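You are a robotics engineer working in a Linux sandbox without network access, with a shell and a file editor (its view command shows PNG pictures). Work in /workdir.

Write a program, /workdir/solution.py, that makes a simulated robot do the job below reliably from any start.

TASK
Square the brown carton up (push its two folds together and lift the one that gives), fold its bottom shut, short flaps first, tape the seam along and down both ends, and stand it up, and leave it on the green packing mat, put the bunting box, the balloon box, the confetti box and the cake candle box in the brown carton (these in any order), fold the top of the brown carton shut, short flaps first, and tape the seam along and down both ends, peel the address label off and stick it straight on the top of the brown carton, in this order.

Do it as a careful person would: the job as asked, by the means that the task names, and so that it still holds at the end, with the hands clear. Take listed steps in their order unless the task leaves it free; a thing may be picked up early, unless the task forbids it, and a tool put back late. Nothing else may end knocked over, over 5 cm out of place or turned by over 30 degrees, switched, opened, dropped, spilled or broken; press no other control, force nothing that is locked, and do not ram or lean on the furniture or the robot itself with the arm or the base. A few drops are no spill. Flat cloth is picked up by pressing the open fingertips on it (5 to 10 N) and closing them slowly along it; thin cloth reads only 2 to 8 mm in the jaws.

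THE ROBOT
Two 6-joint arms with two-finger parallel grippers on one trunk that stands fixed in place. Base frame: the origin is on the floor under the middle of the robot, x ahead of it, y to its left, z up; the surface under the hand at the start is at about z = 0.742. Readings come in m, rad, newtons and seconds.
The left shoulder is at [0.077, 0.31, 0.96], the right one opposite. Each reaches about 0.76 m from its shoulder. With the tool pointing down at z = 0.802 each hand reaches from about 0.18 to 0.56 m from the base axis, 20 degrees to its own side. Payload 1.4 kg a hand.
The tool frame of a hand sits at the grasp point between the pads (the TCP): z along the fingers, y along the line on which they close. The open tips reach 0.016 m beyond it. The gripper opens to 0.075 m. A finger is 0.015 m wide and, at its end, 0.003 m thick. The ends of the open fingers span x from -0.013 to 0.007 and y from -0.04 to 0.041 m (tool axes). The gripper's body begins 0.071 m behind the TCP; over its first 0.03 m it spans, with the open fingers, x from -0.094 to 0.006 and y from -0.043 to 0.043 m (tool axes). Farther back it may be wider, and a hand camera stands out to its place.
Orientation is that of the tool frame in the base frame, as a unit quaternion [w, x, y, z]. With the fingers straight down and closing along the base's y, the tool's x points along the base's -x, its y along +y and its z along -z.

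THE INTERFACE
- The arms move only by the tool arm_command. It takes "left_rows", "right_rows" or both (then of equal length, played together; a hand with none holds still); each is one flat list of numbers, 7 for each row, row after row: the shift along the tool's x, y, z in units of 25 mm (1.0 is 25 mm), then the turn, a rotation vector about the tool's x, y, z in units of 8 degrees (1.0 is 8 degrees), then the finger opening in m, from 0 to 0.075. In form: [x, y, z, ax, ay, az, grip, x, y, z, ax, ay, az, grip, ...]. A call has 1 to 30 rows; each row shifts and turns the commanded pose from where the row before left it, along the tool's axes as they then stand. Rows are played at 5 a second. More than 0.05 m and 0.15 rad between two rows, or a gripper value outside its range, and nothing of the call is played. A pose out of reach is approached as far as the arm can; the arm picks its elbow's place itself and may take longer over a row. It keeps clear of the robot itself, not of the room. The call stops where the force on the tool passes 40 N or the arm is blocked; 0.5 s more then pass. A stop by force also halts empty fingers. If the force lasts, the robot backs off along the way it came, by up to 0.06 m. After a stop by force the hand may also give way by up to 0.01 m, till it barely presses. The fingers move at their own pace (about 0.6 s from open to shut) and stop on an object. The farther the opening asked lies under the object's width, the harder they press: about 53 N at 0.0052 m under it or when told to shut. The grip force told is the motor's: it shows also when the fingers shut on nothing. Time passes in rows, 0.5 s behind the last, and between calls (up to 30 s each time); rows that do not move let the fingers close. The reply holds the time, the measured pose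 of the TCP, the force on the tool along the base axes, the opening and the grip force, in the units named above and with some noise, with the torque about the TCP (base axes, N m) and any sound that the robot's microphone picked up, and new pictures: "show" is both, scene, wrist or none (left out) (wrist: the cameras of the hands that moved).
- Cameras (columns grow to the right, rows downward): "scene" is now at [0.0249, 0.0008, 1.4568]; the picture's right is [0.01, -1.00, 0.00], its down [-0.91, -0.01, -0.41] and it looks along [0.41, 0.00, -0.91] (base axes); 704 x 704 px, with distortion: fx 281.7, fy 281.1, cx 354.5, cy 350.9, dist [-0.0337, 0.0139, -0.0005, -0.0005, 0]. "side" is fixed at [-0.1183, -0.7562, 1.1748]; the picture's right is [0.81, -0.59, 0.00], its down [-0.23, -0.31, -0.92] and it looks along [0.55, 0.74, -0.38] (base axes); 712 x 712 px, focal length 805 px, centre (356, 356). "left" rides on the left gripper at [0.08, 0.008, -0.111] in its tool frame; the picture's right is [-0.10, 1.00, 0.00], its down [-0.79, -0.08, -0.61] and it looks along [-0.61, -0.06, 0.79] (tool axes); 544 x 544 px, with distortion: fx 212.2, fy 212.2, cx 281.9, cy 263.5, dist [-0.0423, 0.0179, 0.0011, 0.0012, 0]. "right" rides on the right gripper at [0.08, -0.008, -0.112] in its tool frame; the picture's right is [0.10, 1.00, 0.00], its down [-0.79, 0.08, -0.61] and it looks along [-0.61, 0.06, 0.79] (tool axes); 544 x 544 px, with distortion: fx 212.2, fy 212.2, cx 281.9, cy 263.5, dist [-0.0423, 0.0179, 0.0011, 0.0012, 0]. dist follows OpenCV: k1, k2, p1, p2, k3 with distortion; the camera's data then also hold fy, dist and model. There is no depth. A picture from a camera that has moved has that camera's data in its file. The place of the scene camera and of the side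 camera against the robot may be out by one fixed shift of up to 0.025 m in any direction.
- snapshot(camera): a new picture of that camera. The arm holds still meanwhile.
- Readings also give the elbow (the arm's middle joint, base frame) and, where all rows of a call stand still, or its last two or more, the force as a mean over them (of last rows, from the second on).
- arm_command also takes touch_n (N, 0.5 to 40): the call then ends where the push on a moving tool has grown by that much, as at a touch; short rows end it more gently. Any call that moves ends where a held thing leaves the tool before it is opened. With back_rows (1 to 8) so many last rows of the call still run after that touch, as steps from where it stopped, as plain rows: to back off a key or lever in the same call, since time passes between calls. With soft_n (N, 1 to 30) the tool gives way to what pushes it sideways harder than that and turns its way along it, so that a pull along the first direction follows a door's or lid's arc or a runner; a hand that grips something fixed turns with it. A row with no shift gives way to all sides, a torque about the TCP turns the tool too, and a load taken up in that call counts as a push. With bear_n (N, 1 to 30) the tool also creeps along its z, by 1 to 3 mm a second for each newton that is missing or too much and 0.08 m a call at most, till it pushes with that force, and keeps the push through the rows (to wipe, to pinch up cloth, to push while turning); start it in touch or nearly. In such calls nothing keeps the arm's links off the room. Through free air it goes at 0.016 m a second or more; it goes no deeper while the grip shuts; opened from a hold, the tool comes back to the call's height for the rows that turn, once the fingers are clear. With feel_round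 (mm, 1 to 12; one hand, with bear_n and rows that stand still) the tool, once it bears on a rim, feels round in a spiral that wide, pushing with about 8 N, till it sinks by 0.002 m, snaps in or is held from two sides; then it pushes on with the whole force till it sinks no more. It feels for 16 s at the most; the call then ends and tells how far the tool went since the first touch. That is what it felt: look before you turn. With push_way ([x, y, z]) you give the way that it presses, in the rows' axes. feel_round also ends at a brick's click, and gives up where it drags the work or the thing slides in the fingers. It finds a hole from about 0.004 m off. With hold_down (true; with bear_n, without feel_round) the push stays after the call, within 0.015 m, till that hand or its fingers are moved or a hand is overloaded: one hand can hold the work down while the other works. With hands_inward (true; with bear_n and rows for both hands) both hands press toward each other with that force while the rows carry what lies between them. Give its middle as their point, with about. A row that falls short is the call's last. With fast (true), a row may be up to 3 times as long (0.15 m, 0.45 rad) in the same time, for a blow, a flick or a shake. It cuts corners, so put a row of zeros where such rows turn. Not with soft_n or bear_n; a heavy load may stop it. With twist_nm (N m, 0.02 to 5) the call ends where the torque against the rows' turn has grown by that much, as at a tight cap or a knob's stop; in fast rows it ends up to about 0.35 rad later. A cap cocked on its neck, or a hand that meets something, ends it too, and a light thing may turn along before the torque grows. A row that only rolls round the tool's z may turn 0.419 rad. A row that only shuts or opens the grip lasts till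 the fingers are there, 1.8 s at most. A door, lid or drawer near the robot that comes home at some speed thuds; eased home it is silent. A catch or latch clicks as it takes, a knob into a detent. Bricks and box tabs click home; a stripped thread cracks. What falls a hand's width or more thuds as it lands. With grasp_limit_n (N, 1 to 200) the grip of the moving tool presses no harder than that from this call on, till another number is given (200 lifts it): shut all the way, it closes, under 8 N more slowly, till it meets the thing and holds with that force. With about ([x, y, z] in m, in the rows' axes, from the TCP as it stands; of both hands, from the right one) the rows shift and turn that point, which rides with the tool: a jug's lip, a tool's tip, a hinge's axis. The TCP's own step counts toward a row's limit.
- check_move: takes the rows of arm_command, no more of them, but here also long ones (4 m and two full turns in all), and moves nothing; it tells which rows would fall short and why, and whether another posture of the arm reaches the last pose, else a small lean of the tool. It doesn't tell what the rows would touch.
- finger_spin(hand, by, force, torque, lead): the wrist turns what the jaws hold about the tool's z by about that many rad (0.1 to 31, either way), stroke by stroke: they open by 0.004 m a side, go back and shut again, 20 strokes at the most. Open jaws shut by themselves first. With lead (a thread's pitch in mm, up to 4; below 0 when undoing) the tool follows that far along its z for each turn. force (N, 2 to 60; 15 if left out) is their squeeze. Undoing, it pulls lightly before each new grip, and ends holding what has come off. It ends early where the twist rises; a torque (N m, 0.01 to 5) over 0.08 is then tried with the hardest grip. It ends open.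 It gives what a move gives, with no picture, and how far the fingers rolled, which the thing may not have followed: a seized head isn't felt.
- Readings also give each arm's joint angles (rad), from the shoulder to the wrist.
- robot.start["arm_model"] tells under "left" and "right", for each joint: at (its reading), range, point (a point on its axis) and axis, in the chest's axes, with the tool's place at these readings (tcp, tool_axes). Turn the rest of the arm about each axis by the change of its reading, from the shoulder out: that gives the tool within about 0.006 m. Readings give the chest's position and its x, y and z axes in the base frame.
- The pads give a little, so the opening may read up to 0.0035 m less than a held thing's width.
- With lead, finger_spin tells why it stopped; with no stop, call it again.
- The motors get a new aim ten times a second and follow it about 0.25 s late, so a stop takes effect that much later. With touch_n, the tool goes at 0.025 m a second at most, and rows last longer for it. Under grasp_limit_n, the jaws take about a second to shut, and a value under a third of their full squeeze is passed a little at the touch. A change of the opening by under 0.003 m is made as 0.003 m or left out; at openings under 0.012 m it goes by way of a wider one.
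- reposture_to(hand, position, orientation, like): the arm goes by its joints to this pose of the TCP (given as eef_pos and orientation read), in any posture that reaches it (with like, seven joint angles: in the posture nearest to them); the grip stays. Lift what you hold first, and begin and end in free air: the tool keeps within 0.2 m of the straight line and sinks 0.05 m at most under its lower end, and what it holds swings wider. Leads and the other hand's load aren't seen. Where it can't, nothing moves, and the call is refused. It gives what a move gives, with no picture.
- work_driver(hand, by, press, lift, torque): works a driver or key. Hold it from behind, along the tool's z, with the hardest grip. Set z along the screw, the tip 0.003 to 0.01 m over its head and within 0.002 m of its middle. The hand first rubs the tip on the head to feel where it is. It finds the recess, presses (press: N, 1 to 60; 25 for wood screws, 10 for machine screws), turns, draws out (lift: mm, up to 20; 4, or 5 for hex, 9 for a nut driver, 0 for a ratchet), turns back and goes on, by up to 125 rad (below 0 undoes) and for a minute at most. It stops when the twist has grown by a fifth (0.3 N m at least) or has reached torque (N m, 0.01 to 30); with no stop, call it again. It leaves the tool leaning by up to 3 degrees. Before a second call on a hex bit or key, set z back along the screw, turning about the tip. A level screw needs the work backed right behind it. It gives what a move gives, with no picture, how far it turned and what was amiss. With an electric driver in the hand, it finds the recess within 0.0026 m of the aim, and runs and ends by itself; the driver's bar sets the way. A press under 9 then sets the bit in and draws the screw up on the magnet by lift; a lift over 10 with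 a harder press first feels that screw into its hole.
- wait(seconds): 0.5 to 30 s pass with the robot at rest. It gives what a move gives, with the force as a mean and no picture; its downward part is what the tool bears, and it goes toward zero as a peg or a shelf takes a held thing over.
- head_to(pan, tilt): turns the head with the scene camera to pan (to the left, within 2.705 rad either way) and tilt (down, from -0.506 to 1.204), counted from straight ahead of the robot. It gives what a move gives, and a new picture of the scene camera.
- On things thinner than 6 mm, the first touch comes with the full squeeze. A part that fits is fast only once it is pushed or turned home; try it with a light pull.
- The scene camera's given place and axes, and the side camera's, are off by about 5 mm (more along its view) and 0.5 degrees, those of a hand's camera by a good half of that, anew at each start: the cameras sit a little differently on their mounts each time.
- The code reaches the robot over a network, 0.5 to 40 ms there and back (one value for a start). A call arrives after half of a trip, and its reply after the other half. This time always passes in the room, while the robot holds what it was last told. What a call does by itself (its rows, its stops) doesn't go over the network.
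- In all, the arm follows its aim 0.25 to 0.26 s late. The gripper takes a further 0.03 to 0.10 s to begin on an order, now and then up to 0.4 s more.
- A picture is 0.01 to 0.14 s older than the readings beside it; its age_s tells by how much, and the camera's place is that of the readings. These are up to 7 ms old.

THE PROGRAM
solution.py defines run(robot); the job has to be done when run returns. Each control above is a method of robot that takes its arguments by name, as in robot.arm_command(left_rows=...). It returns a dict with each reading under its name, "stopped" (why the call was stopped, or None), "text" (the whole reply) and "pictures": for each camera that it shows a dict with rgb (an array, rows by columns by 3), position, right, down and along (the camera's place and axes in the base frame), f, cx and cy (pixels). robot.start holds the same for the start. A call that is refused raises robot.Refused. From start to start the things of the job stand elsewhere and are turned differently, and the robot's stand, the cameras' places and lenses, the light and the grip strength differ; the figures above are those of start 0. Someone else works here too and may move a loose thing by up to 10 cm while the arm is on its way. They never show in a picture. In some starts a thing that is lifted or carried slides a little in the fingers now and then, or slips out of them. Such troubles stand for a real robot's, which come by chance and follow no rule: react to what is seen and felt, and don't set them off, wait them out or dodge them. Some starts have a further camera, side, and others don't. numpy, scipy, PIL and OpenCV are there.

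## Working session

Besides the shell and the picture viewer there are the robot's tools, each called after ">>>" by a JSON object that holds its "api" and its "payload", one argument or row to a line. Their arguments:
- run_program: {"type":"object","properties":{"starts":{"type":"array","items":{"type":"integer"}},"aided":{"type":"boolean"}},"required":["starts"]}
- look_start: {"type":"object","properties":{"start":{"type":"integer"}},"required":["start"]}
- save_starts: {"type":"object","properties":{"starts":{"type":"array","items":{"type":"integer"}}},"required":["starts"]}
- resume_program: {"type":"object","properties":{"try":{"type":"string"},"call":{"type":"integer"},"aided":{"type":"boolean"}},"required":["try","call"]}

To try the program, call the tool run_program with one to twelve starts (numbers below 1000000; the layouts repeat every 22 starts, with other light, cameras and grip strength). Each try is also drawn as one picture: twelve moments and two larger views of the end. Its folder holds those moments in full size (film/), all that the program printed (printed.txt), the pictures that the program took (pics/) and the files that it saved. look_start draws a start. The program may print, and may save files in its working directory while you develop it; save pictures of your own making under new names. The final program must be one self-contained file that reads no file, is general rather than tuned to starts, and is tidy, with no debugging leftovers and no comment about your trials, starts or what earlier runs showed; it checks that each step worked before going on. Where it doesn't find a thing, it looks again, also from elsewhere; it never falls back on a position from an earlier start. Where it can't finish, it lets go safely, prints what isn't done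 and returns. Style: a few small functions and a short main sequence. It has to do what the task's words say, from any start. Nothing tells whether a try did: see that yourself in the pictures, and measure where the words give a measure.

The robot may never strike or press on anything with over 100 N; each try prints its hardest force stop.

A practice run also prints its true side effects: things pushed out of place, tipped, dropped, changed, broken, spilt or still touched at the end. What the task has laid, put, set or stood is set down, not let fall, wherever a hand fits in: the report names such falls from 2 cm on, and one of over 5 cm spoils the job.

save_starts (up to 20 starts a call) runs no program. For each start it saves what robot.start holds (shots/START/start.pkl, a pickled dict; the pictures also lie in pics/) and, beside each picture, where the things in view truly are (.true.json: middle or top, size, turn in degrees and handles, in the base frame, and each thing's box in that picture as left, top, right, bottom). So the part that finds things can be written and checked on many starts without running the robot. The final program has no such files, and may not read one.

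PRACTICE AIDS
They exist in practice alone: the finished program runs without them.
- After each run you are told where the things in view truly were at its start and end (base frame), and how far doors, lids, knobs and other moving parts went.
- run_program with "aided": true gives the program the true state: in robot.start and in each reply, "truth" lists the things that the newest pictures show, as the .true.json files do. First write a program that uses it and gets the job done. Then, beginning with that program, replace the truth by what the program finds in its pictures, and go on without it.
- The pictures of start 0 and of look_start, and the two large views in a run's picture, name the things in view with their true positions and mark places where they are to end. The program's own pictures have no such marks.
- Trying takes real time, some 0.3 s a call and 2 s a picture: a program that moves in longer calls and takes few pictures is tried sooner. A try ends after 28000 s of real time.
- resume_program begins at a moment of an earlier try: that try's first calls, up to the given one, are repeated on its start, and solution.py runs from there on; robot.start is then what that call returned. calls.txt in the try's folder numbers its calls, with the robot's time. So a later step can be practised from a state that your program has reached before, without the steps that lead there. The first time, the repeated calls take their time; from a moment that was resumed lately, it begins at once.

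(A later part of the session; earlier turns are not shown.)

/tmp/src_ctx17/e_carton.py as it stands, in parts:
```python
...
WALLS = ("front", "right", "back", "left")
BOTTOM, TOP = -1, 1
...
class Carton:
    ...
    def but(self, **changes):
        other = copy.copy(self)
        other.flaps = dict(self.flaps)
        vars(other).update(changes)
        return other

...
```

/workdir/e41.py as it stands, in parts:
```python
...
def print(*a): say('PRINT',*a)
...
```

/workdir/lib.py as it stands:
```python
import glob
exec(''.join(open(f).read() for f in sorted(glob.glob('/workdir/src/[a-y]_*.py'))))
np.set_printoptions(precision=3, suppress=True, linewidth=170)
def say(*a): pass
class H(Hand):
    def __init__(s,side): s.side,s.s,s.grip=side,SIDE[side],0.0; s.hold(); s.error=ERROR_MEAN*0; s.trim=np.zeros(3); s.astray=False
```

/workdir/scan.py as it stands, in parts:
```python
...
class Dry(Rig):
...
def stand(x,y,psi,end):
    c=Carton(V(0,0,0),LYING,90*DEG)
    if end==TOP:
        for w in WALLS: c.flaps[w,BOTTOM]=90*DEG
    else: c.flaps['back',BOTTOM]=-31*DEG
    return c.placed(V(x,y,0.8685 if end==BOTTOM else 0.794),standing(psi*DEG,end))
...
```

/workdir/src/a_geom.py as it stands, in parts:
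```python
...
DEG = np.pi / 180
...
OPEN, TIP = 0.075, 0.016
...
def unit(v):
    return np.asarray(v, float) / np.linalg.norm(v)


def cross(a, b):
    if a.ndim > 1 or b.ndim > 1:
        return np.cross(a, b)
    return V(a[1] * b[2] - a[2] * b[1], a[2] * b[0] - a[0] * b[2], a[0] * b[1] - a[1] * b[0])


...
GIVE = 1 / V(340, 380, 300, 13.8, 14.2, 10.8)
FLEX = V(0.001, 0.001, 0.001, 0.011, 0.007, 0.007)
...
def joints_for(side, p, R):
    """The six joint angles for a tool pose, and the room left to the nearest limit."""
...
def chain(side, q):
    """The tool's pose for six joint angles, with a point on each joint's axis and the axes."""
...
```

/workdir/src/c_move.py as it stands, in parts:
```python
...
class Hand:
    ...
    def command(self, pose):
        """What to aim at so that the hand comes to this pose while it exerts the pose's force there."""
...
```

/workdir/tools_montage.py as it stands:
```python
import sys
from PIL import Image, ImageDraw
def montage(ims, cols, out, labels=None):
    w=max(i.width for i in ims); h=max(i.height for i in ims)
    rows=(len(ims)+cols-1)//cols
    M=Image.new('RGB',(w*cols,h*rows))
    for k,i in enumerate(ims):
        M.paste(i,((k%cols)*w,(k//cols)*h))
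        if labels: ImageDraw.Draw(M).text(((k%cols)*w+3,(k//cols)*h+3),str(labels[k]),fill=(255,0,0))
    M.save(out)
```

View /workdir/runs/102_start52/film.png

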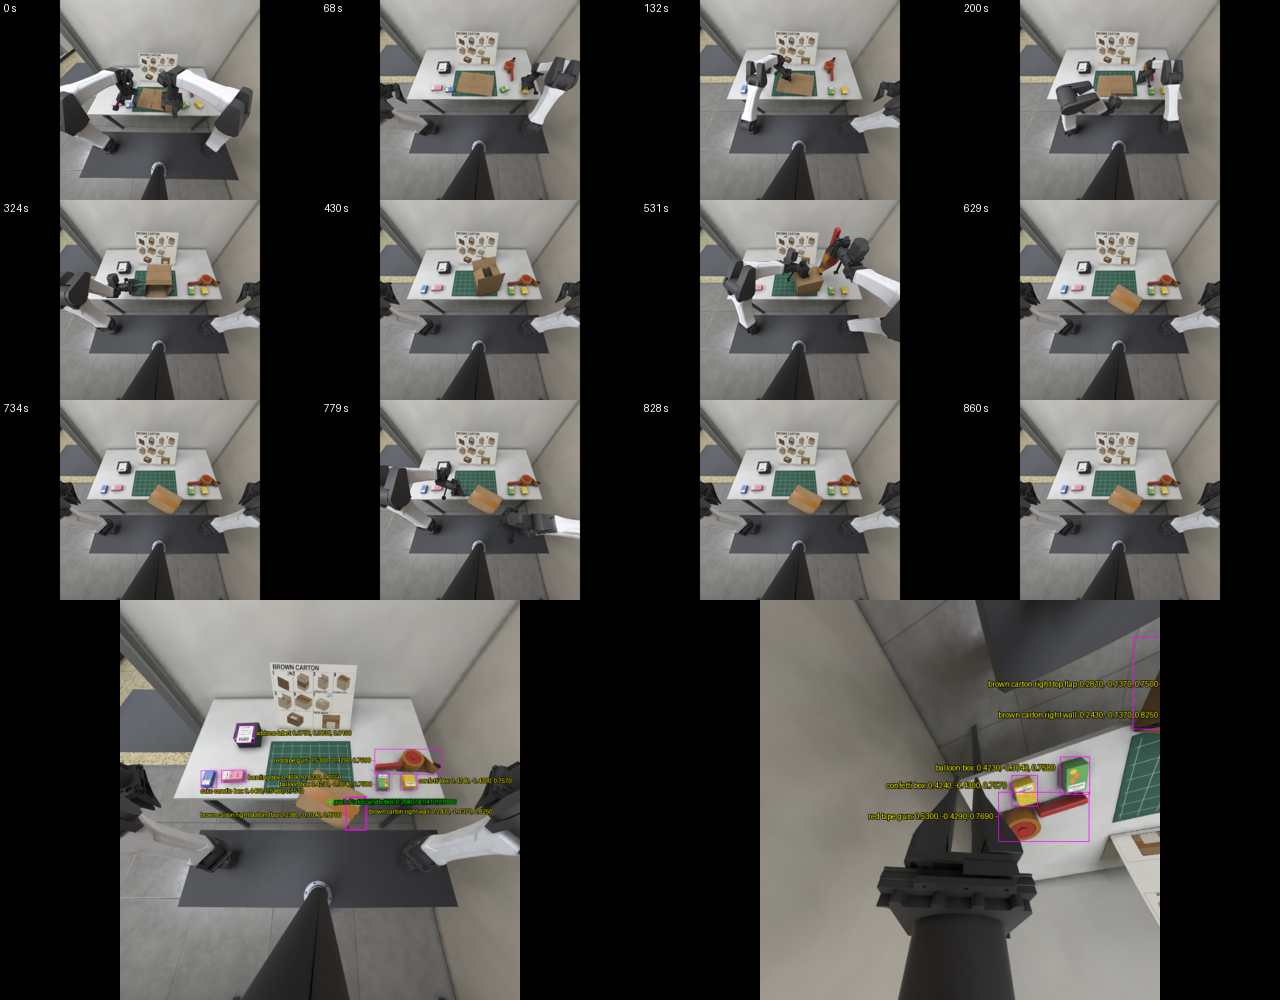

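```bash
cd /workdir; grep -H "between the hands" runs/0[89]*/log.txt | grep '!!' | cut -c1-150; for d in runs/099_start3[0-7] runs/099_start45 runs/090_start2*; do grep -q lay_over $d/trace.txt && { echo $d; grep "lay_over/squeeze/along" $d/trace.txt | cut -c1-170; }; done; for s in 46 50 52 54 56; do echo $s; ls runs/102_start$s/pics | grep png | awk -F_ '$1>225 && $1<330' | tr '\n' ' '; echo; done
```

```text
runs/085_start7/log.txt:!! trouble the carton isn't between the hands ['stand_up', 'g', 'lay_over', 'along']
runs/090_start41/log.txt:!! trouble the carton isn't between the hands ['stand_up', 'g', 'lay_over', 'squeeze', 'along']
runs/099_start30
392 769s lay_over/squeeze/along rows5 | L tip [391  25 904] f [-3 13  0] o 0.0000 | R tip [ 454 -176  898] f [  4 -11   0] o 0.0000 
395 772s lay_over/squeeze/along rows12 | L tip [419  79 956] f [-1 10 -1] o 0.0000 | R tip [ 415 -133  957] f [  1 -11  -1] o 0.0000 
398 776s lay_over/squeeze/along rows19 | L tip [533  78 870] f [-2 12 -1] o 0.0000 | R tip [ 529 -131  873] f [ -1 -11  -1] o 0.0000 
runs/099_start31
296 601s lay_over/squeeze/along rows5 | L tip [397  37 903] f [-2 12 -2] o 0.0000 | R tip [ 447 -168  897] f [  4 -13   1] o 0.0000 
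299 604s lay_over/squeeze/along rows10 | L tip [420  79 959] f [-1 11  0] o 0.0000 | R tip [ 417 -133  956] f [  1 -12  -1] o 0.0000 
302 608s lay_over/squeeze/along rows19 | L tip [533  77 872] f [-2 10  0] o 0.0000 | R tip [ 532 -131  872] f [ -1 -12   0] o 0.0000 
runs/099_start32
322 637s lay_over/squeeze/along rows5 | L tip [398  33 905] f [-3 12 -1] o 0.0000 | R tip [ 448 -171  897] f [  3 -12  -1] o 0.0000 
325 640s lay_over/squeeze/along rows11 | L tip [413  78 959] f [-1 10  0] o 0.0000 | R tip [ 418 -133  955] f [  1 -10  -1] o 0.0000 
328 644s lay_over/squeeze/along rows19 | L tip [527  77 873] f [-1  9 -1] o 0.0000 | R tip [ 535 -131  873] f [-1 -8  0] o 0.0000 
runs/099_start33
376 743s lay_over/squeeze/along rows5 | L tip [390  16 904] f [-6 14  0] o 0.0000 | R tip [ 455 -186  897] f [  5 -15   1] o 0.0000 
379 746s lay_over/squeeze/along rows12 | L tip [419  77 958] f [-1 11  0] o 0.0004 | R tip [ 416 -134  955] f [  1 -12  -1] o 0.0000 
382 750s lay_over/squeeze/along rows19 | L tip [533  76 872] f [-1 11  0] o 0.0004 | R tip [ 534 -132  872] f [ -2 -11  -1] o 0.0000 
runs/099_start35
419 856s lay_over/squeeze/along rows5 | L tip [406  30 902] f [-5 13 -1] o 0.0000 | R tip [ 471 -172  898] f [  4 -14   0] o 0.0000 
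422 860s lay_over/squeeze/along rows12 | L tip [419  78 958] f [-1 11 -1] o 0.0000 | R tip [ 418 -134  956] f [  1 -12   0] o 0.0000 
425 864s lay_over/squeeze/along rows19 | L tip [534  77 871] f [-2 11 -1] o 0.0000 | R tip [ 534 -131  874] f [ -3 -11   0] o 0.0000 
runs/099_start36
332 679s lay_over/squeeze/along rows5 | L tip [401  33 905] f [-2 13  0] o 0.0000 | R tip [ 448 -171  897] f [  2 -13   0] o 0.0000 
335 682s lay_over/squeeze/along rows11 | L tip [418  77 959] f [-1 11  0] o 0.0000 | R tip [ 417 -134  955] f [  1 -12  -1] o 0.0000 
338 686s lay_over/squeeze/along rows19 | L tip [532  76 872] f [-1 11  0] o 0.0000 | R tip [ 532 -131  873] f [ -1 -12   0] o 0.0000 
runs/099_start37
339 680s lay_over/squeeze/along rows5 | L tip [390  31 901] f [-4 14 -1] o 0.0000 | R tip [ 440 -174  898] f [  3 -11   0] o 0.0000 
342 683s lay_over/squeeze/along rows11 | L tip [417  79 954] f [-1 12 -1] o 0.0000 | R tip [ 415 -132  956] f [  1 -12  -1] o 0.0000 
345 688s lay_over/squeeze/along rows19 | L tip [532  77 869] f [-1 12  0] o 0.0000 | R tip [ 532 -130  873] f [ -2 -11   1] o 0.0000 
runs/099_start45
446 891s lay_over/squeeze/along rows5 | L tip [396  25 904] f [-2 12 -1] o 0.0000 | R tip [ 450 -177  898] f [  1 -11   0] o 0.0000 
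449 894s lay_over/squeeze/along rows12 | L tip [416  79 956] f [-1 11 -1] o 0.0000 | R tip [ 415 -131  956] f [  1 -12   0] o 0.0000 
452 899s lay_over/squeeze/along rows19 | L tip [528  78 871] f [-2 10  0] o 0.0000 | R tip [ 531 -129  873] f [ -1 -11   0] o 0.0000 
runs/090_start22
317 611s lay_over/squeeze/along rows5 | L tip [397  30 902] f [-3 12  0] o 0.0000 | R tip [ 447 -174  900] f [  2 -11  -1] o 0.0000 
320 614s lay_over/squeeze/along rows11 | L tip [419  78 956] f [-1 10 -1] o 0.0000 | R tip [ 413 -132  960] f [  1 -11   0] o 0.0000 
323 618s lay_over/squeeze/along rows19 | L tip [532  78 869] f [-1 10 -1] o 0.0000 | R tip [ 531 -129  877] f [ -2 -11   1] o 0.0000 
runs/090_start24
351 700s lay_over/squeeze/along rows5 | L tip [389  28 901] f [-4 14  1] o 0.0000 | R tip [ 455 -175  896] f [  4 -12   1] o 0.0000 
354 702s lay_over/squeeze/along rows11 | L tip [419  80 957] f [-1 11 -1] o 0.0000 | R tip [ 415 -133  956] f [  1 -11   0] o 0.0000 
357 707s lay_over/squeeze/along rows19 | L tip [534  78 871] f [-1 10 -1] o 0.0000 | R tip [ 530 -132  872] f [ -2 -10   0] o 0.0000 
runs/090_start26
353 695s lay_over/squeeze/along rows5 | L tip [396  19 903] f [-2 14  0] o 0.0000 | R tip [ 435 -188  898] f [  1 -12   0] o 0.0000 
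356 698s lay_over/squeeze/along rows11 | L tip [427  69 956] f [-1 11 -1] o 0.0000 | R tip [ 423 -141  956] f [  1 -12   0] o 0.0000 
359 702s lay_over/squeeze/along rows19 | L tip [543  68 870] f [-1 11  0] o 0.0000 | R tip [ 537 -139  875] f [ -3 -12   1] o 0.0000 
runs/090_start27
312 599s lay_over/squeeze/along rows5 | L tip [400  32 905] f [-5 13  0] o 0.0000 | R tip [ 445 -173  895] f [  3 -13  -1] o 0.0000 
315 602s lay_over/squeeze/along rows11 | L tip [421  78 960] f [-1 11  0] o 0.0000 | R tip [ 413 -132  952] f [  1 -11  -1] o 0.0000 
318 607s lay_over/squeeze/along rows19 | L tip [534  79 873] f [-1 10  1] o 0.0000 | R tip [ 529 -128  871] f [ -1 -10   0] o 0.0000 
runs/090_start28
334 646s lay_over/squeeze/along rows5 | L tip [397  34 903] f [-3 11 -1] o 0.0000 | R tip [ 446 -170  898] f [  2 -10  -1] o 0.0000 
337 649s lay_over/squeeze/along rows11 | L tip [419  79 956] f [-1 10 -1] o 0.0000 | R tip [ 416 -132  955] f [  1 -11   0] o 0.0000 
340 653s lay_over/squeeze/along rows19 | L tip [534  79 871] f [-1 11 -1] o 0.0000 | R tip [ 530 -129  873] f [ -1 -10   1] o 0.0000 
runs/090_start29
293 569s lay_over/squeeze/along rows5 | L tip [397  33 903] f [-3 13 -1] o 0.0000 | R tip [ 446 -170  901] f [  3 -12   1] o 0.0000 
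296 572s lay_over/squeeze/along rows11 | L tip [416  77 957] f [-1 11 -1] o 0.0000 | R tip [ 415 -133  958] f [  1 -12   0] o 0.0000 
299 576s lay_over/squeeze/along rows19 | L tip [530  75 872] f [-1 11  0] o 0.0000 | R tip [ 530 -131  874] f [ -1 -10   1] o 0.0000 
46
228_scene.png 230_scene.png 247_scene.png 256_scene.png 260_right.png 263_right.png 268_right.png 302_scene.png 303_scene.png 308_scene.png 318_scene.png 323_scene.png 
50
226_scene.png 247_scene.png 249_scene.png 256_scene.png 258_scene.png 273_scene.png 282_scene.png 287_right.png 290_right.png 295_right.png 329_scene.png 
52
236_scene.png 238_scene.png 255_scene.png 264_scene.png 268_right.png 271_right.png 276_right.png 310_scene.png 311_scene.png 316_scene.png 326_scene.png 
54
242_scene.png 244_scene.png 263_scene.png 265_scene.png 282_scene.png 291_scene.png 296_right.png 299_right.png 303_right.png 
56
232_scene.png 234_scene.png 255_scene.png 257_scene.png 264_scene.png 266_scene.png 281_scene.png 290_scene.png 295_right.png 298_right.png 303_right.png 
```

```bash
cd /workdir; cat mont.py; python3 - <<'EOF'
import glob,re
from PIL import Image, ImageDraw
rows=[]
for s in (46,50,52,54,56):
    d=f'runs/102_start{s}'; calls=[l.split() for l in open(d+'/calls.txt') if l[0].isdigit()]
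    snaps=[c for c in calls if c[3] in('snapshot','head_to')]; pics=sorted([p for p in glob.glob(d+'/pics/*.png') if not p.split('/')[-1].startswith('000')],key=lambda p:int(p.split('/')[-1].split('_')[0]))
    print(s,len(snaps),len(pics))
    # third right picture after the squaring = seat check; take the scene pictures after it
    k=[i for i in range(2,len(pics)-1) if all('right' in pics[j] for j in (i-2,i-1,i)) and i>25 and 'scene' in pics[i+1]][0]
    sel=list(range(k+1,k+7)); print([(snaps[i][0],snaps[i][1]) for i in sel])
    a=int(snaps[k+3][0]); print('   ',[round(float(calls[n][1])-float(calls[n-1][1]),1) for n in range(a,int(snaps[k+4][0]))])
    rows.append([pics[i] for i in sel[1:]])
W=300; im=Image.new('RGB',(W*5,W*5))
for r,row in enumerate(rows):
    for c,p in enumerate(row):
        t=Image.open(p).crop((250,220,470,440)).resize((W,W),Image.LANCZOS); ImageDraw.Draw(t).text((3,3),p[9:],fill='red'); im.paste(t,(c*W,r*W))
im.save('m.png')
EOF
```

```text
#!/usr/bin/env python3
"""mont.py out cols size files...  (file may end in @x0,y0,x1,y1)"""
import sys
from PIL import Image, ImageDraw
out,cols,size=sys.argv[1],int(sys.argv[2]),int(sys.argv[3]); ims=[];L=[]
for f in sys.argv[4:]:
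    f,_,c=f.partition('@'); i=Image.open(f).convert('RGB')
    if c: i=i.crop(tuple(map(int,c.split(','))))
    ims.append(i.resize((size,int(size*i.height/i.width)),Image.LANCZOS)); L.append(f.split('/')[-1][:-4])
from tools_montage import montage
montage(ims,cols,out,L)
46 85 85
[('265', '584.1'), ('266', '587.2'), ('271', '596.9'), ('281', '615.5'), ('286', '640.6'), ('294', '661.7')]
    [1.4, 1.5, 3.0, 1.1, 1.7, 1.1, 1.5, 3.7, 3.6, 0.0]
50 86 86
[('292', '633.3'), ('293', '636.2'), ('298', '645.9'), ('308', '664.1'), ('313', '689.9'), ('321', '710.6')]
    [1.3, 1.5, 2.8, 1.1, 1.6, 1.1, 1.5, 3.8, 3.5, 0.0]
52 60 60
[('273', '597.4'), ('274', '600.3'), ('279', '609.8'), ('289', '628.8'), ('294', '655.3'), ('303', '672.8')]
    [1.4, 1.6, 2.9, 1.1, 1.6, 1.1, 1.7, 3.7, 3.8, 0.1]
54 57 57
[('298', '671.5'), ('299', '674.1'), ('304', '683.4'), ('314', '702.4'), ('315', '722.3'), ('316', '725.8')]
    [1.5, 1.5, 3.0, 1.1, 1.6, 1.2, 1.7, 3.6, 3.8, 0.0]
56 95 95
[('300', '654.1'), ('301', '657.7'), ('306', '666.9'), ('316', '684.9'), ('321', '714.2'), ('329', '735.4')]
    [1.4, 1.5, 2.6, 1.1, 1.5, 1.1, 1.5, 3.8, 3.5, 0.0]
```

View /workdir/m.png

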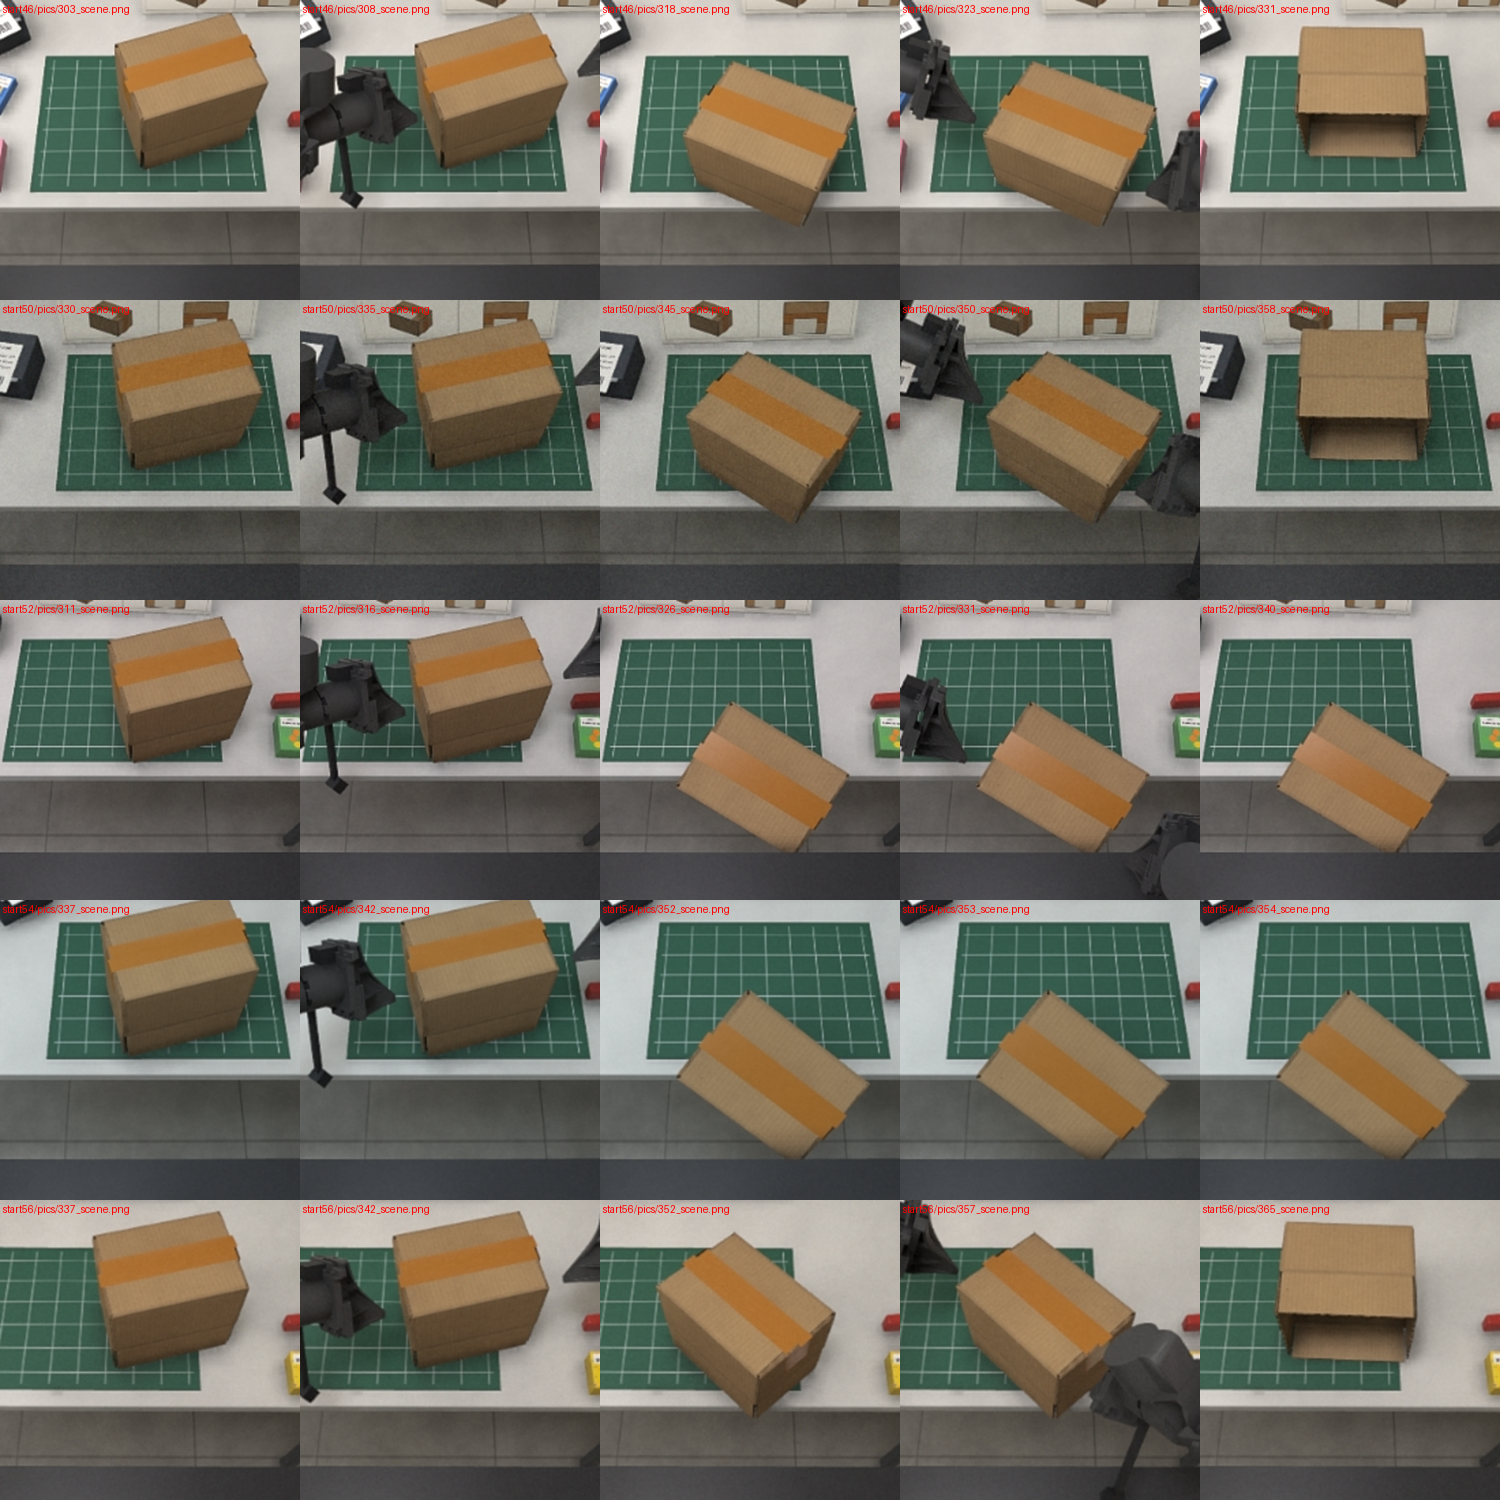

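```bash
cd /workdir; grep -B6 -A8 "lay_over/squeeze/along" runs/090_start41/trace.txt | cut -c1-190 | head -60; grep -A22 "> lay_over" runs/090_start41/log.txt | cut -c1-220 | head -40; grep -A6 "> lay_over" runs/099_start3[0-3]/log.txt | cut -c1-250
```

```text
467 979s lay_over/squeeze/travel rows15 | L tip [388  56 892] f [2 1 0] o 0.0000 
468 983s lay_over/squeeze/travel rows15 | R tip [ 475 -211  896] f [-1  0  0] o 0.0000 
469 984s lay_over/squeeze/settle rows2 | L tip [388  56 893] f [0 0 0] o 0.0000 | R tip [ 475 -211  896] f [-1  0  0] o 0.0000 
470 985s lay_over/squeeze/settle rows2 | L tip [389  54 895] f [-1  0  0] o 0.0000 | R tip [ 476 -212  894] f [-1  1  0] o 0.0000 
471 0s squeeze/confirm/head_view snapshot scene 
472 986s stand_up/lay_over/squeeze rows4 | L tip [399  26 898] f [-1  1  0] o 0.0000 | R tip [ 468 -184  893] f [ 2 -2  0] o 0.0000 
473 988s lay_over/squeeze/along rows5 | L tip [402  21 905] f [-5 12  0] o 0.0000 | R tip [ 463 -177  898] f [  6 -13   1] o 0.0000 
474 0s lay_over/squeeze/tell snapshot side 
475 0s lay_over/squeeze/tell snapshot scene 
476 991s lay_over/squeeze/along rows12 | L tip [407  67 968] f [-1  3  0] o 0.0000 | R tip [ 406 -121  965] f [ 1 -3  0] o 0.0000 
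477 992s withdraw rows3 | L tip [407  67 968] f [1 0 0] o 0.0150 
478 993s withdraw rows5 | L tip [ 407   67 1026] f [ 0 -1 -1] o 0.0150 
479 994s withdraw rows3 | R tip [ 405 -118  967] f [1 0 0] o 0.0150 
480 996s withdraw rows6 | R tip [ 406 -119 1025] f [ 0  0 -1] o 0.0150 
481 1000s park/travel rows15 | L tip [201 499 974] f [0 0 0] o 0.0150 
482 1004s park/travel rows15 | R tip [ 201 -499  977] f [1 0 1] o 0.0150 
483 0s see/head_view snapshot scene 
484 0s seen_log/true_carton/tell snapshot side 
485 1026s lay_over/squeeze/travel rows16 | L tip [390 128 895] f [0 0 0] o 0.0000 
486 1029s lay_over/squeeze/travel rows12 | R tip [ 245 -113  896] f [-1  0  1] o 0.0000 
487 1030s lay_over/squeeze/settle rows2 | L tip [390 128 895] f [-1  0  0] o 0.0000 | R tip [ 245 -112  896] f [1 0 0] o 0.0000 
488 1031s lay_over/squeeze/settle rows2 | L tip [391 129 894] f [-1  0  0] o 0.0000 | R tip [ 245 -112  894] f [0 0 1] o 0.0000 
489 0s squeeze/confirm/head_view snapshot scene 
490 1032s stand_up/lay_over/squeeze rows4 | L tip [376 104 893] f [1 0 0] o 0.0000 | R tip [260 -86 894] f [ 0 -1 -1] o 0.0000 
491 1034s lay_over/squeeze/along rows8 | L tip [371 101 896] f [10 12  0] o 0.0000 | R tip [265 -83 900] f [ -8 -14   0] o 0.0000 
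492 0s lay_over/squeeze/tell snapshot side 
493 0s lay_over/squeeze/tell snapshot scene 
494 1039s lay_over/squeeze/along rows19 | L tip [416  78 956] f [ 1 11 -1] o 0.0000 | R tip [ 420 -132  955] f [ -1 -11  -1] o 0.0000 
495 0s lay_over/squeeze/tell snapshot side 
496 0s lay_over/squeeze/tell snapshot scene 
497 1043s lay_over/squeeze/along rows19 | L tip [534  77 872] f [-1 11 -1] o 0.0000 | R tip [ 537 -129  872] f [ -2 -11   0] o 0.0000 
498 0s lay_over/squeeze/tell snapshot side 
499 0s lay_over/squeeze/tell snapshot scene 
500 1046s stand_up/lay_over/squeeze rows8 | L tip [536 113 866] f [ 0  0 -1] o 0.0000 | R tip [ 537 -167  866] f [1 0 0] o 0.0000 
501 1049s park/travel rows15 | L tip [202 499 975] f [ 0  0 -2] o 0.0000 
502 1053s park/travel rows14 | R tip [ 201 -500  975] f [ 2 -1  0] o 0.0000 
503 0s see/head_view snapshot scene 
504 0s seen_log/true_carton/tell snapshot side 
505 1062s upend/take_flap/travel rows24 | R tip [385 -76 909] f [0 0 0] o 0.0501 
> lay_over
   confirm 0.003
[475] squeezed L [0.393 0.033 0.911] [-5. 12. -0.] R [ 0.463 -0.192  0.905] [  6. -13.   1.] C [0.416, -0.088, 0.87] y-71.0 t90 bB=90 fB=90 lB=90 lwall=87 rB=90 rwall=87
PRINT the carton isn't between the hands: looking again
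!! trouble the carton isn't between the hands ['stand_up', 'g', 'lay_over', 'squeeze', 'along']
[484] C [0.306, 0.025, 0.868] y-121.0 t90 rB=90 rwall=87
     guess d [120 -46   1] yaw 49.3 skew 0.6 flaps [] | fit d [1 0 1] yaw -0.1 skew 0.6 flaps [] misfit 0.004
== cp 28 call 484
> lay_over
   confirm 0.003
[493] squeezed L [0.374 0.115 0.903] [10. 12. -0.] R [ 0.255 -0.09   0.911] [ -8. -14.   0.] C [0.306, 0.027, 0.87] y-121.0 t90 bB=90 fB=90 fT=2 lB=90 lwall=87 rB=90 rwall=87
[496] hanging L [0.411 0.092 0.963] [ 1. 11. -1.] R [ 0.416 -0.142  0.967] [ -1. -11.  -1.] C [0.39, -0.026, 0.958] y-89.0 t132 bB=90 fB=90 fT=2 lB=90 lwall=87 rB=90 rwall=87
[499] down L [0.529 0.09  0.879] [-1. 11. -1.] R [ 0.532 -0.14   0.883] [ -2. -11.   0.] C [0.518, -0.026, 0.906] y-89.0 t174 bB=90 bT=2 fB=90 fT=1 lwall=87 rB=90 rwall=87
[504] C [0.528, -0.026, 0.897] y-91.0 t180
     guess d [-9  1  0] yaw 0.7 skew 0.0 flaps [-1] | fit d [-1  1  0] yaw -0.0 skew 0.0 flaps [0] misfit 0.004
== cp 29 call 504
> upend
   confirm 0.004
[514] C [0.536, -0.001, 0.794] y-90.0 t90
     guess d [-3  4  0] yaw -0.2 skew 0.0 flaps [0, -1, 2, -1] | fit d [ 5 -1  0] yaw -0.0 skew 0.0 flaps [0, 0, 0, 0] misfit 0.007
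== cp 30 call 514
== cp 31 call 514
> spread
   confirm 0.005
[523] spread L [0.339 0.041 0.891] [3. 3. 9.] R [ 0.561 -0.003  0.913] [-5. -1.  2.] C [0.539, -0.002, 0.794] y-90.0 t90 bB=90 bT=-33 fB=90 fT=-38 lB=90 lwall=87 rwall=87
[532] C [0.54, -0.002, 0.794] y-90.0 t90
     guess d [1 0 0] yaw -0.2 skew 0.0 flaps [5, 1, 3, 0] | fit d [1 0 0] yaw 0.0 skew 0.0 flaps [0, 0, 0, 0] misfit 0.008
== cp 32 call 532
> stow cake candle box
   stow cake candle box 0.008 blk0/ball12@4 0.003, blk11/ball32@2 0.003, blk3/ball32@3 0.004 | plinth/ball32@0 0.010, table/ball32@0 0.027, J3@0 0.028
   wrist cake candle box 0.82 [-0.  0.  0.]
runs/099_start30/log.txt:> lay_over
runs/099_start30/log.txt-   confirm 0.005
runs/099_start30/log.txt-[394] squeezed L [0.381 0.037 0.911] [-3. 13.  0.] R [ 0.454 -0.191  0.904] [  4. -11.   0.] C [0.395, -0.087, 0.871] y-70.0 t90 bB=90 fB=90 fT=2 lB=90 lwall=87 rB=90 rwall=87
runs/099_start30/log.txt-[397] hanging L [0.414 0.093 0.963] [-1. 10. -1.] R [ 0.41  -0.147  0.963] [  1. -11.  -1.] C [0.372, -0.028, 0.951] y-89.0 t129 bB=90 fB=90 fT=2 lB=90 lwall=87 rB=90 rwall=87
runs/099_start30/log.txt-[400] down L [0.527 0.092 0.877] [-2. 12. -1.] R [ 0.524 -0.145  0.88 ] [ -1. -11.  -1.] C [0.497, -0.028, 0.909] y-90.0 t174 bB=90 fB=90 fT=2 lB=90 lwall=87 rwall=87
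runs/099_start30/log.txt-[405] C [0.512, -0.027, 0.897] y-92.0 t180
runs/099_start30/log.txt-     guess d [-4  1  0] yaw 1.5 skew 0.0 flaps [0] | fit d [0 0 0] yaw 0.0 skew 0.0 flaps [0] misfit 0.006
--
runs/099_start31/log.txt:> lay_over
runs/099_start31/log.txt-   confirm 0.004
runs/099_start31/log.txt-[298] squeezed L [0.389 0.049 0.909] [-2. 12. -2.] R [ 0.445 -0.182  0.904] [  4. -13.   1.] C [0.395, -0.073, 0.869] y-75.0 t90 bB=90 fB=90 fT=1 lB=90 lwall=87 rB=90 rwall=87
runs/099_start31/log.txt-[301] hanging L [0.415 0.093 0.965] [-1. 11. -0.] R [ 0.412 -0.146  0.962] [  1. -12.  -1.] C [0.376, -0.026, 0.952] y-89.0 t131 bB=90 fB=90 fT=1 lB=90 lwall=87 rB=90 rwall=87
runs/099_start31/log.txt-[304] down L [0.527 0.091 0.879] [-2. 10. -0.] R [ 0.526 -0.144  0.879] [ -1. -12.  -0.] C [0.501, -0.028, 0.908] y-88.0 t175 bB=90 bT=2 fB=90 fT=1 lwall=87 rB=90 rwall=87
runs/099_start31/log.txt-[309] C [0.518, -0.026, 0.897] y-91.0 t180
runs/099_start31/log.txt-     guess d [-11   0   0] yaw 0.7 skew 0.0 flaps [-1] | fit d [0 1 0] yaw 0.0 skew 0.0 flaps [0] misfit 0.003
--
runs/099_start32/log.txt:> lay_over
runs/099_start32/log.txt-   confirm 0.002
runs/099_start32/log.txt-[324] squeezed L [0.389 0.045 0.911] [-3. 12. -1.] R [ 0.446 -0.185  0.903] [  3. -12.  -1.] C [0.402, -0.075, 0.869] y-75.0 t90 bB=90 fB=90 lB=90 lwall=87 rB=90 rwall=87
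runs/099_start32/log.txt-[327] hanging L [0.408 0.092 0.965] [-1. 10. -0.] R [ 0.412 -0.147  0.961] [  1. -10.  -1.] C [0.378, -0.028, 0.955] y-87.0 t129 bB=90 fB=90 lB=90 lwall=87 rB=90 rwall=87
runs/099_start32/log.txt-[330] down L [0.522 0.09  0.879] [-1.  9. -1.] R [ 0.529 -0.145  0.88 ] [-1. -8. -0.] C [0.504, -0.028, 0.909] y-86.0 t174 bB=90 fB=90 lB=90 lwall=87 rwall=87
runs/099_start32/log.txt-[335] C [0.525, -0.026, 0.897] y-89.0 t180
runs/099_start32/log.txt-     guess d [-11   2   0] yaw -1.0 skew 0.0 flaps [2] | fit d [1 1 0] yaw 0.0 skew 0.0 flaps [0] misfit 0.002
--
runs/099_start33/log.txt:> lay_over
runs/099_start33/log.txt-   confirm 0.004
runs/099_start33/log.txt-[378] squeezed L [0.38  0.027 0.91 ] [-6. 14.  0.] R [ 0.454 -0.2    0.904] [  5. -15.   1.] C [0.409, -0.097, 0.87] y-70.0 t90 bB=90 fB=90 fT=1 lB=90 lwall=87 rB=90 rwall=87
runs/099_start33/log.txt-[381] hanging L [0.414 0.091 0.964] [-1. 11. -0.] R [ 0.411 -0.148  0.961] [  1. -12.  -1.] C [0.388, -0.031, 0.962] y-88.0 t135 bB=90 fB=90 fT=1 lB=90 lwall=87 rB=90 rwall=87
runs/099_start33/log.txt-[384] down L [0.528 0.09  0.879] [-1. 11.  0.] R [ 0.529 -0.146  0.879] [ -2. -11.  -1.] C [0.515, -0.032, 0.909] y-88.0 t174 bB=90 fB=90 lB=90 lwall=87 rB=90 rwall=87
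runs/099_start33/log.txt-[389] C [0.529, -0.03, 0.897] y-89.0 t180
runs/099_start33/log.txt-     guess d [-7  4  0] yaw -1.0 skew 0.0 flaps [0] | fit d [-1 -2  0] yaw 0.0 skew 0.0 flaps [0] misfit 0.011
```

```bash
cd /workdir; cat > k33.py <<'EOF'
"stability of the two-fingertip squeeze"
from scan import *
import sys
from scipy.optimize import minimize
K=1/(GIVE+FLEX)
def tip(side,q): p,R,P,A=chain(side,q); t=p+R[:,2]*TIP; return t,cross(A,t-P).T,R
def stab(cmds,d):
    "equilibrium with |tips|=d from the commanded poses; least stiffness (N/m at the tips), force"
    q0=np.r_[joints_for('left',*cmds[0])[0],joints_for('right',*cmds[1])[0]]; KK=np.r_[K,K]
    def g(q):
        a,Ja,_=tip('left',q[:6]); b,Jb,_=tip('right',q[6:]); u=unit(a-b); return np.linalg.norm(a-b)-d,np.r_[u@Ja,-u@Jb],a,b,Ja,Jb
    r=minimize(lambda q:(0.5*KK@(q-q0)**2,KK*(q-q0)),q0,jac=True,constraints=dict(type='eq',fun=lambda q:g(q)[0],jac=lambda q:g(q)[1]),method='SLSQP',options=dict(ftol=1e-12,maxiter=300))
    q=r.x; _,G,a,b,Ja,Jb=g(q); F=(KK*(q-q0))@G/(G@G)
    Hg=np.array([(g(q+1e-5*e)[1]-g(q-1e-5*e)[1])/2e-5 for e in np.eye(12)]); Hs=np.diag(KK)-F*(Hg+Hg.T)/2
    from scipy.linalg import null_space,eigh
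    N=null_space(G[None]); w,v=eigh(N.T@Hs@N,N.T@np.diag(KK)@N); m=N@v[:,0]; da,db=Ja@m[:6],Jb@m[6:]; n=max(np.linalg.norm(da),np.linalg.norm(db))
    return F,w[0],a,b,da/n,db/n
def run(f,c,show=True):
    rig=Dry((0.485,0,0.742)); rig.carton=c; got=[]
    def move(paths,**o):
        if len(paths)==2 and len(paths[rig.left][0])>3:
            for pl,pr in zip(paths[rig.left],paths[rig.right]):
                got.append((pl,pr))
        Dry.move(rig,paths,**o)
    rig.move=move; lib.confirm=lambda *a:0; f(rig,c); return rig,got
if __name__=='__main__':
  for psi in (105,109):
    c=stand(0.465,-0.055,psi,BOTTOM); c=c.but(flaps={**c.flaps,**{(w,BOTTOM):90*DEG for w in WALLS}})
    rig,got=run(lib.stand_up,c)
    for pl,pr in got[:4]:
        for d in (0.217,0.221,0.229):
            F,w,a,b,da,db=stab([rig.left.command(pl),rig.right.command(pr)],d)
            print(psi,d,'F %.1f stab %.2f'%(F,w),'off',((a-pl[0]-pl[1][:,2]*TIP)*1000).round(),((b-pr[0]-pr[1][:,2]*TIP)*1000).round(),'mode',da.round(1),db.round(1),'z',pl[1][:,2].round(2),pr[1][:,2].round(2),'x',pl[1][:,0].round(1))
EOF
python3 k33.py
```

```text
105 0.217 F 12.6 stab 0.40 off [ 2. -2.  5.] [-1.  1.  1.] mode [-0.7  0.  -0.7] [0.2 0.2 0.4] z [ 0.55 -0.72 -0.42] [ 0.11  0.9  -0.42] x [-0.6 -0.  -0.8]
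105 0.221 F 13.5 stab 0.37 off [ 2. -0.  2.] [ 1. -0.  0.] mode [-0.7 -0.  -0.7] [0.2 0.2 0.4] z [ 0.55 -0.72 -0.42] [ 0.11  0.9  -0.42] x [-0.6 -0.  -0.8]
105 0.229 F 15.2 stab 0.34 off [-1.  4. -5.] [ 4. -3. -1.] mode [0.8 0.  0.6] [-0.2 -0.3 -0.4] z [ 0.55 -0.72 -0.42] [ 0.11  0.9  -0.42] x [-0.6 -0.  -0.8]
105 0.217 F 12.1 stab 0.49 off [-0. -2.  3.] [-1.  2.  2.] mode [0.9 0.2 0.4] [-0.8  0.2 -0.3] z [ 0.34 -0.84 -0.42] [ 0.34  0.84 -0.42] x [-0.6  0.1 -0.8]
105 0.221 F 13.4 stab 0.44 off [ 1. -0.  1.] [ 1. -0.  1.] mode [0.9 0.2 0.4] [-0.8  0.2 -0.3] z [ 0.34 -0.84 -0.42] [ 0.34  0.84 -0.42] x [-0.6  0.1 -0.8]
105 0.229 F 15.7 stab 0.35 off [ 3.  4. -2.] [ 4. -4. -2.] mode [0.9 0.1 0.4] [-0.8  0.1 -0.3] z [ 0.34 -0.84 -0.42] [ 0.34  0.84 -0.42] x [-0.6  0.1 -0.8]
105 0.217 F 12.1 stab 0.49 off [-0. -2.  3.] [-1.  2.  2.] mode [0.9 0.2 0.4] [-0.8  0.2 -0.3] z [ 0.34 -0.84 -0.42] [ 0.34  0.84 -0.42] x [-0.6  0.1 -0.8]
105 0.221 F 13.4 stab 0.44 off [ 1. -0.  1.] [ 1. -0.  1.] mode [0.9 0.2 0.4] [-0.8  0.2 -0.3] z [ 0.34 -0.84 -0.42] [ 0.34  0.84 -0.42] x [-0.6  0.1 -0.8]
105 0.229 F 15.7 stab 0.35 off [ 3.  4. -2.] [ 4. -4. -2.] mode [-0.9 -0.1 -0.4] [ 0.8 -0.1  0.4] z [ 0.34 -0.84 -0.42] [ 0.34  0.84 -0.42] x [-0.6  0.1 -0.8]
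105 0.217 F 12.2 stab 0.48 off [-0. -2.  3.] [-1.  2.  2.] mode [0.9 0.2 0.4] [-0.8  0.2 -0.3] z [ 0.34 -0.84 -0.42] [ 0.34  0.84 -0.42] x [-0.6  0.1 -0.8]
105 0.221 F 13.4 stab 0.44 off [ 1. -0.  1.] [ 1. -0.  1.] mode [0.9 0.2 0.4] [-0.8  0.2 -0.3] z [ 0.34 -0.84 -0.42] [ 0.34  0.84 -0.42] x [-0.6  0.1 -0.8]
105 0.229 F 15.6 stab 0.35 off [ 3.  4. -2.] [ 4. -4. -2.] mode [0.9 0.2 0.4] [-0.8  0.1 -0.4] z [ 0.34 -0.84 -0.42] [ 0.34  0.84 -0.42] x [-0.6  0.1 -0.8]
109 0.217 F 12.7 stab 0.37 off [ 3. -2.  5.] [-1.  1.  1.] mode [-0.7  0.  -0.7] [0.1 0.3 0.4] z [ 0.59 -0.68 -0.42] [ 0.05  0.91 -0.42] x [-0.6 -0.1 -0.8]
109 0.221 F 13.6 stab 0.35 off [ 2. -0.  2.] [ 1. -0.  0.] mode [-0.7  0.  -0.7] [0.1 0.3 0.4] z [ 0.59 -0.68 -0.42] [ 0.05  0.91 -0.42] x [-0.6 -0.1 -0.8]
109 0.229 F 15.1 stab 0.33 off [-2.  4. -6.] [ 4. -3. -1.] mode [-0.7 -0.  -0.7] [0.1 0.3 0.5] z [ 0.59 -0.68 -0.42] [ 0.05  0.91 -0.42] x [-0.6 -0.1 -0.8]
109 0.217 F 12.1 stab 0.49 off [-0. -2.  3.] [-1.  2.  2.] mode [0.9 0.2 0.4] [-0.8  0.2 -0.3] z [ 0.34 -0.84 -0.42] [ 0.34  0.84 -0.42] x [-0.6  0.1 -0.8]
109 0.221 F 13.4 stab 0.44 off [ 1. -0.  1.] [ 1. -0.  1.] mode [0.9 0.2 0.4] [-0.8  0.2 -0.3] z [ 0.34 -0.84 -0.42] [ 0.34  0.84 -0.42] x [-0.6  0.1 -0.8]
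109 0.229 F 15.7 stab 0.35 off [ 3.  4. -2.] [ 4. -4. -2.] mode [0.9 0.1 0.4] [-0.8  0.1 -0.3] z [ 0.34 -0.84 -0.42] [ 0.34  0.84 -0.42] x [-0.6  0.1 -0.8]
109 0.217 F 12.1 stab 0.49 off [-0. -2.  3.] [-1.  2.  2.] mode [0.9 0.2 0.4] [-0.8  0.2 -0.3] z [ 0.34 -0.84 -0.42] [ 0.34  0.84 -0.42] x [-0.6  0.1 -0.8]
109 0.221 F 13.4 stab 0.44 off [ 1. -0.  1.] [ 1. -0.  1.] mode [0.9 0.2 0.4] [-0.8  0.2 -0.3] z [ 0.34 -0.84 -0.42] [ 0.34  0.84 -0.42] x [-0.6  0.1 -0.8]
109 0.229 F 15.7 stab 0.35 off [ 3.  4. -2.] [ 4. -4. -2.] mode [-0.9 -0.1 -0.4] [ 0.8 -0.1  0.4] z [ 0.34 -0.84 -0.42] [ 0.34  0.84 -0.42] x [-0.6  0.1 -0.8]
109 0.217 F 12.2 stab 0.48 off [-0. -2.  3.] [-1.  2.  2.] mode [0.9 0.2 0.4] [-0.8  0.2 -0.3] z [ 0.34 -0.84 -0.42] [ 0.34  0.84 -0.42] x [-0.6  0.1 -0.8]
109 0.221 F 13.4 stab 0.44 off [ 1. -0.  1.] [ 1. -0.  1.] mode [0.9 0.2 0.4] [-0.8  0.2 -0.3] z [ 0.34 -0.84 -0.42] [ 0.34  0.84 -0.42] x [-0.6  0.1 -0.8]
109 0.229 F 15.6 stab 0.35 off [ 3.  4. -2.] [ 4. -4. -2.] mode [0.9 0.2 0.4] [-0.8  0.1 -0.4] z [ 0.34 -0.84 -0.42] [ 0.34  0.84 -0.42] x [-0.6  0.1 -0.8]
```

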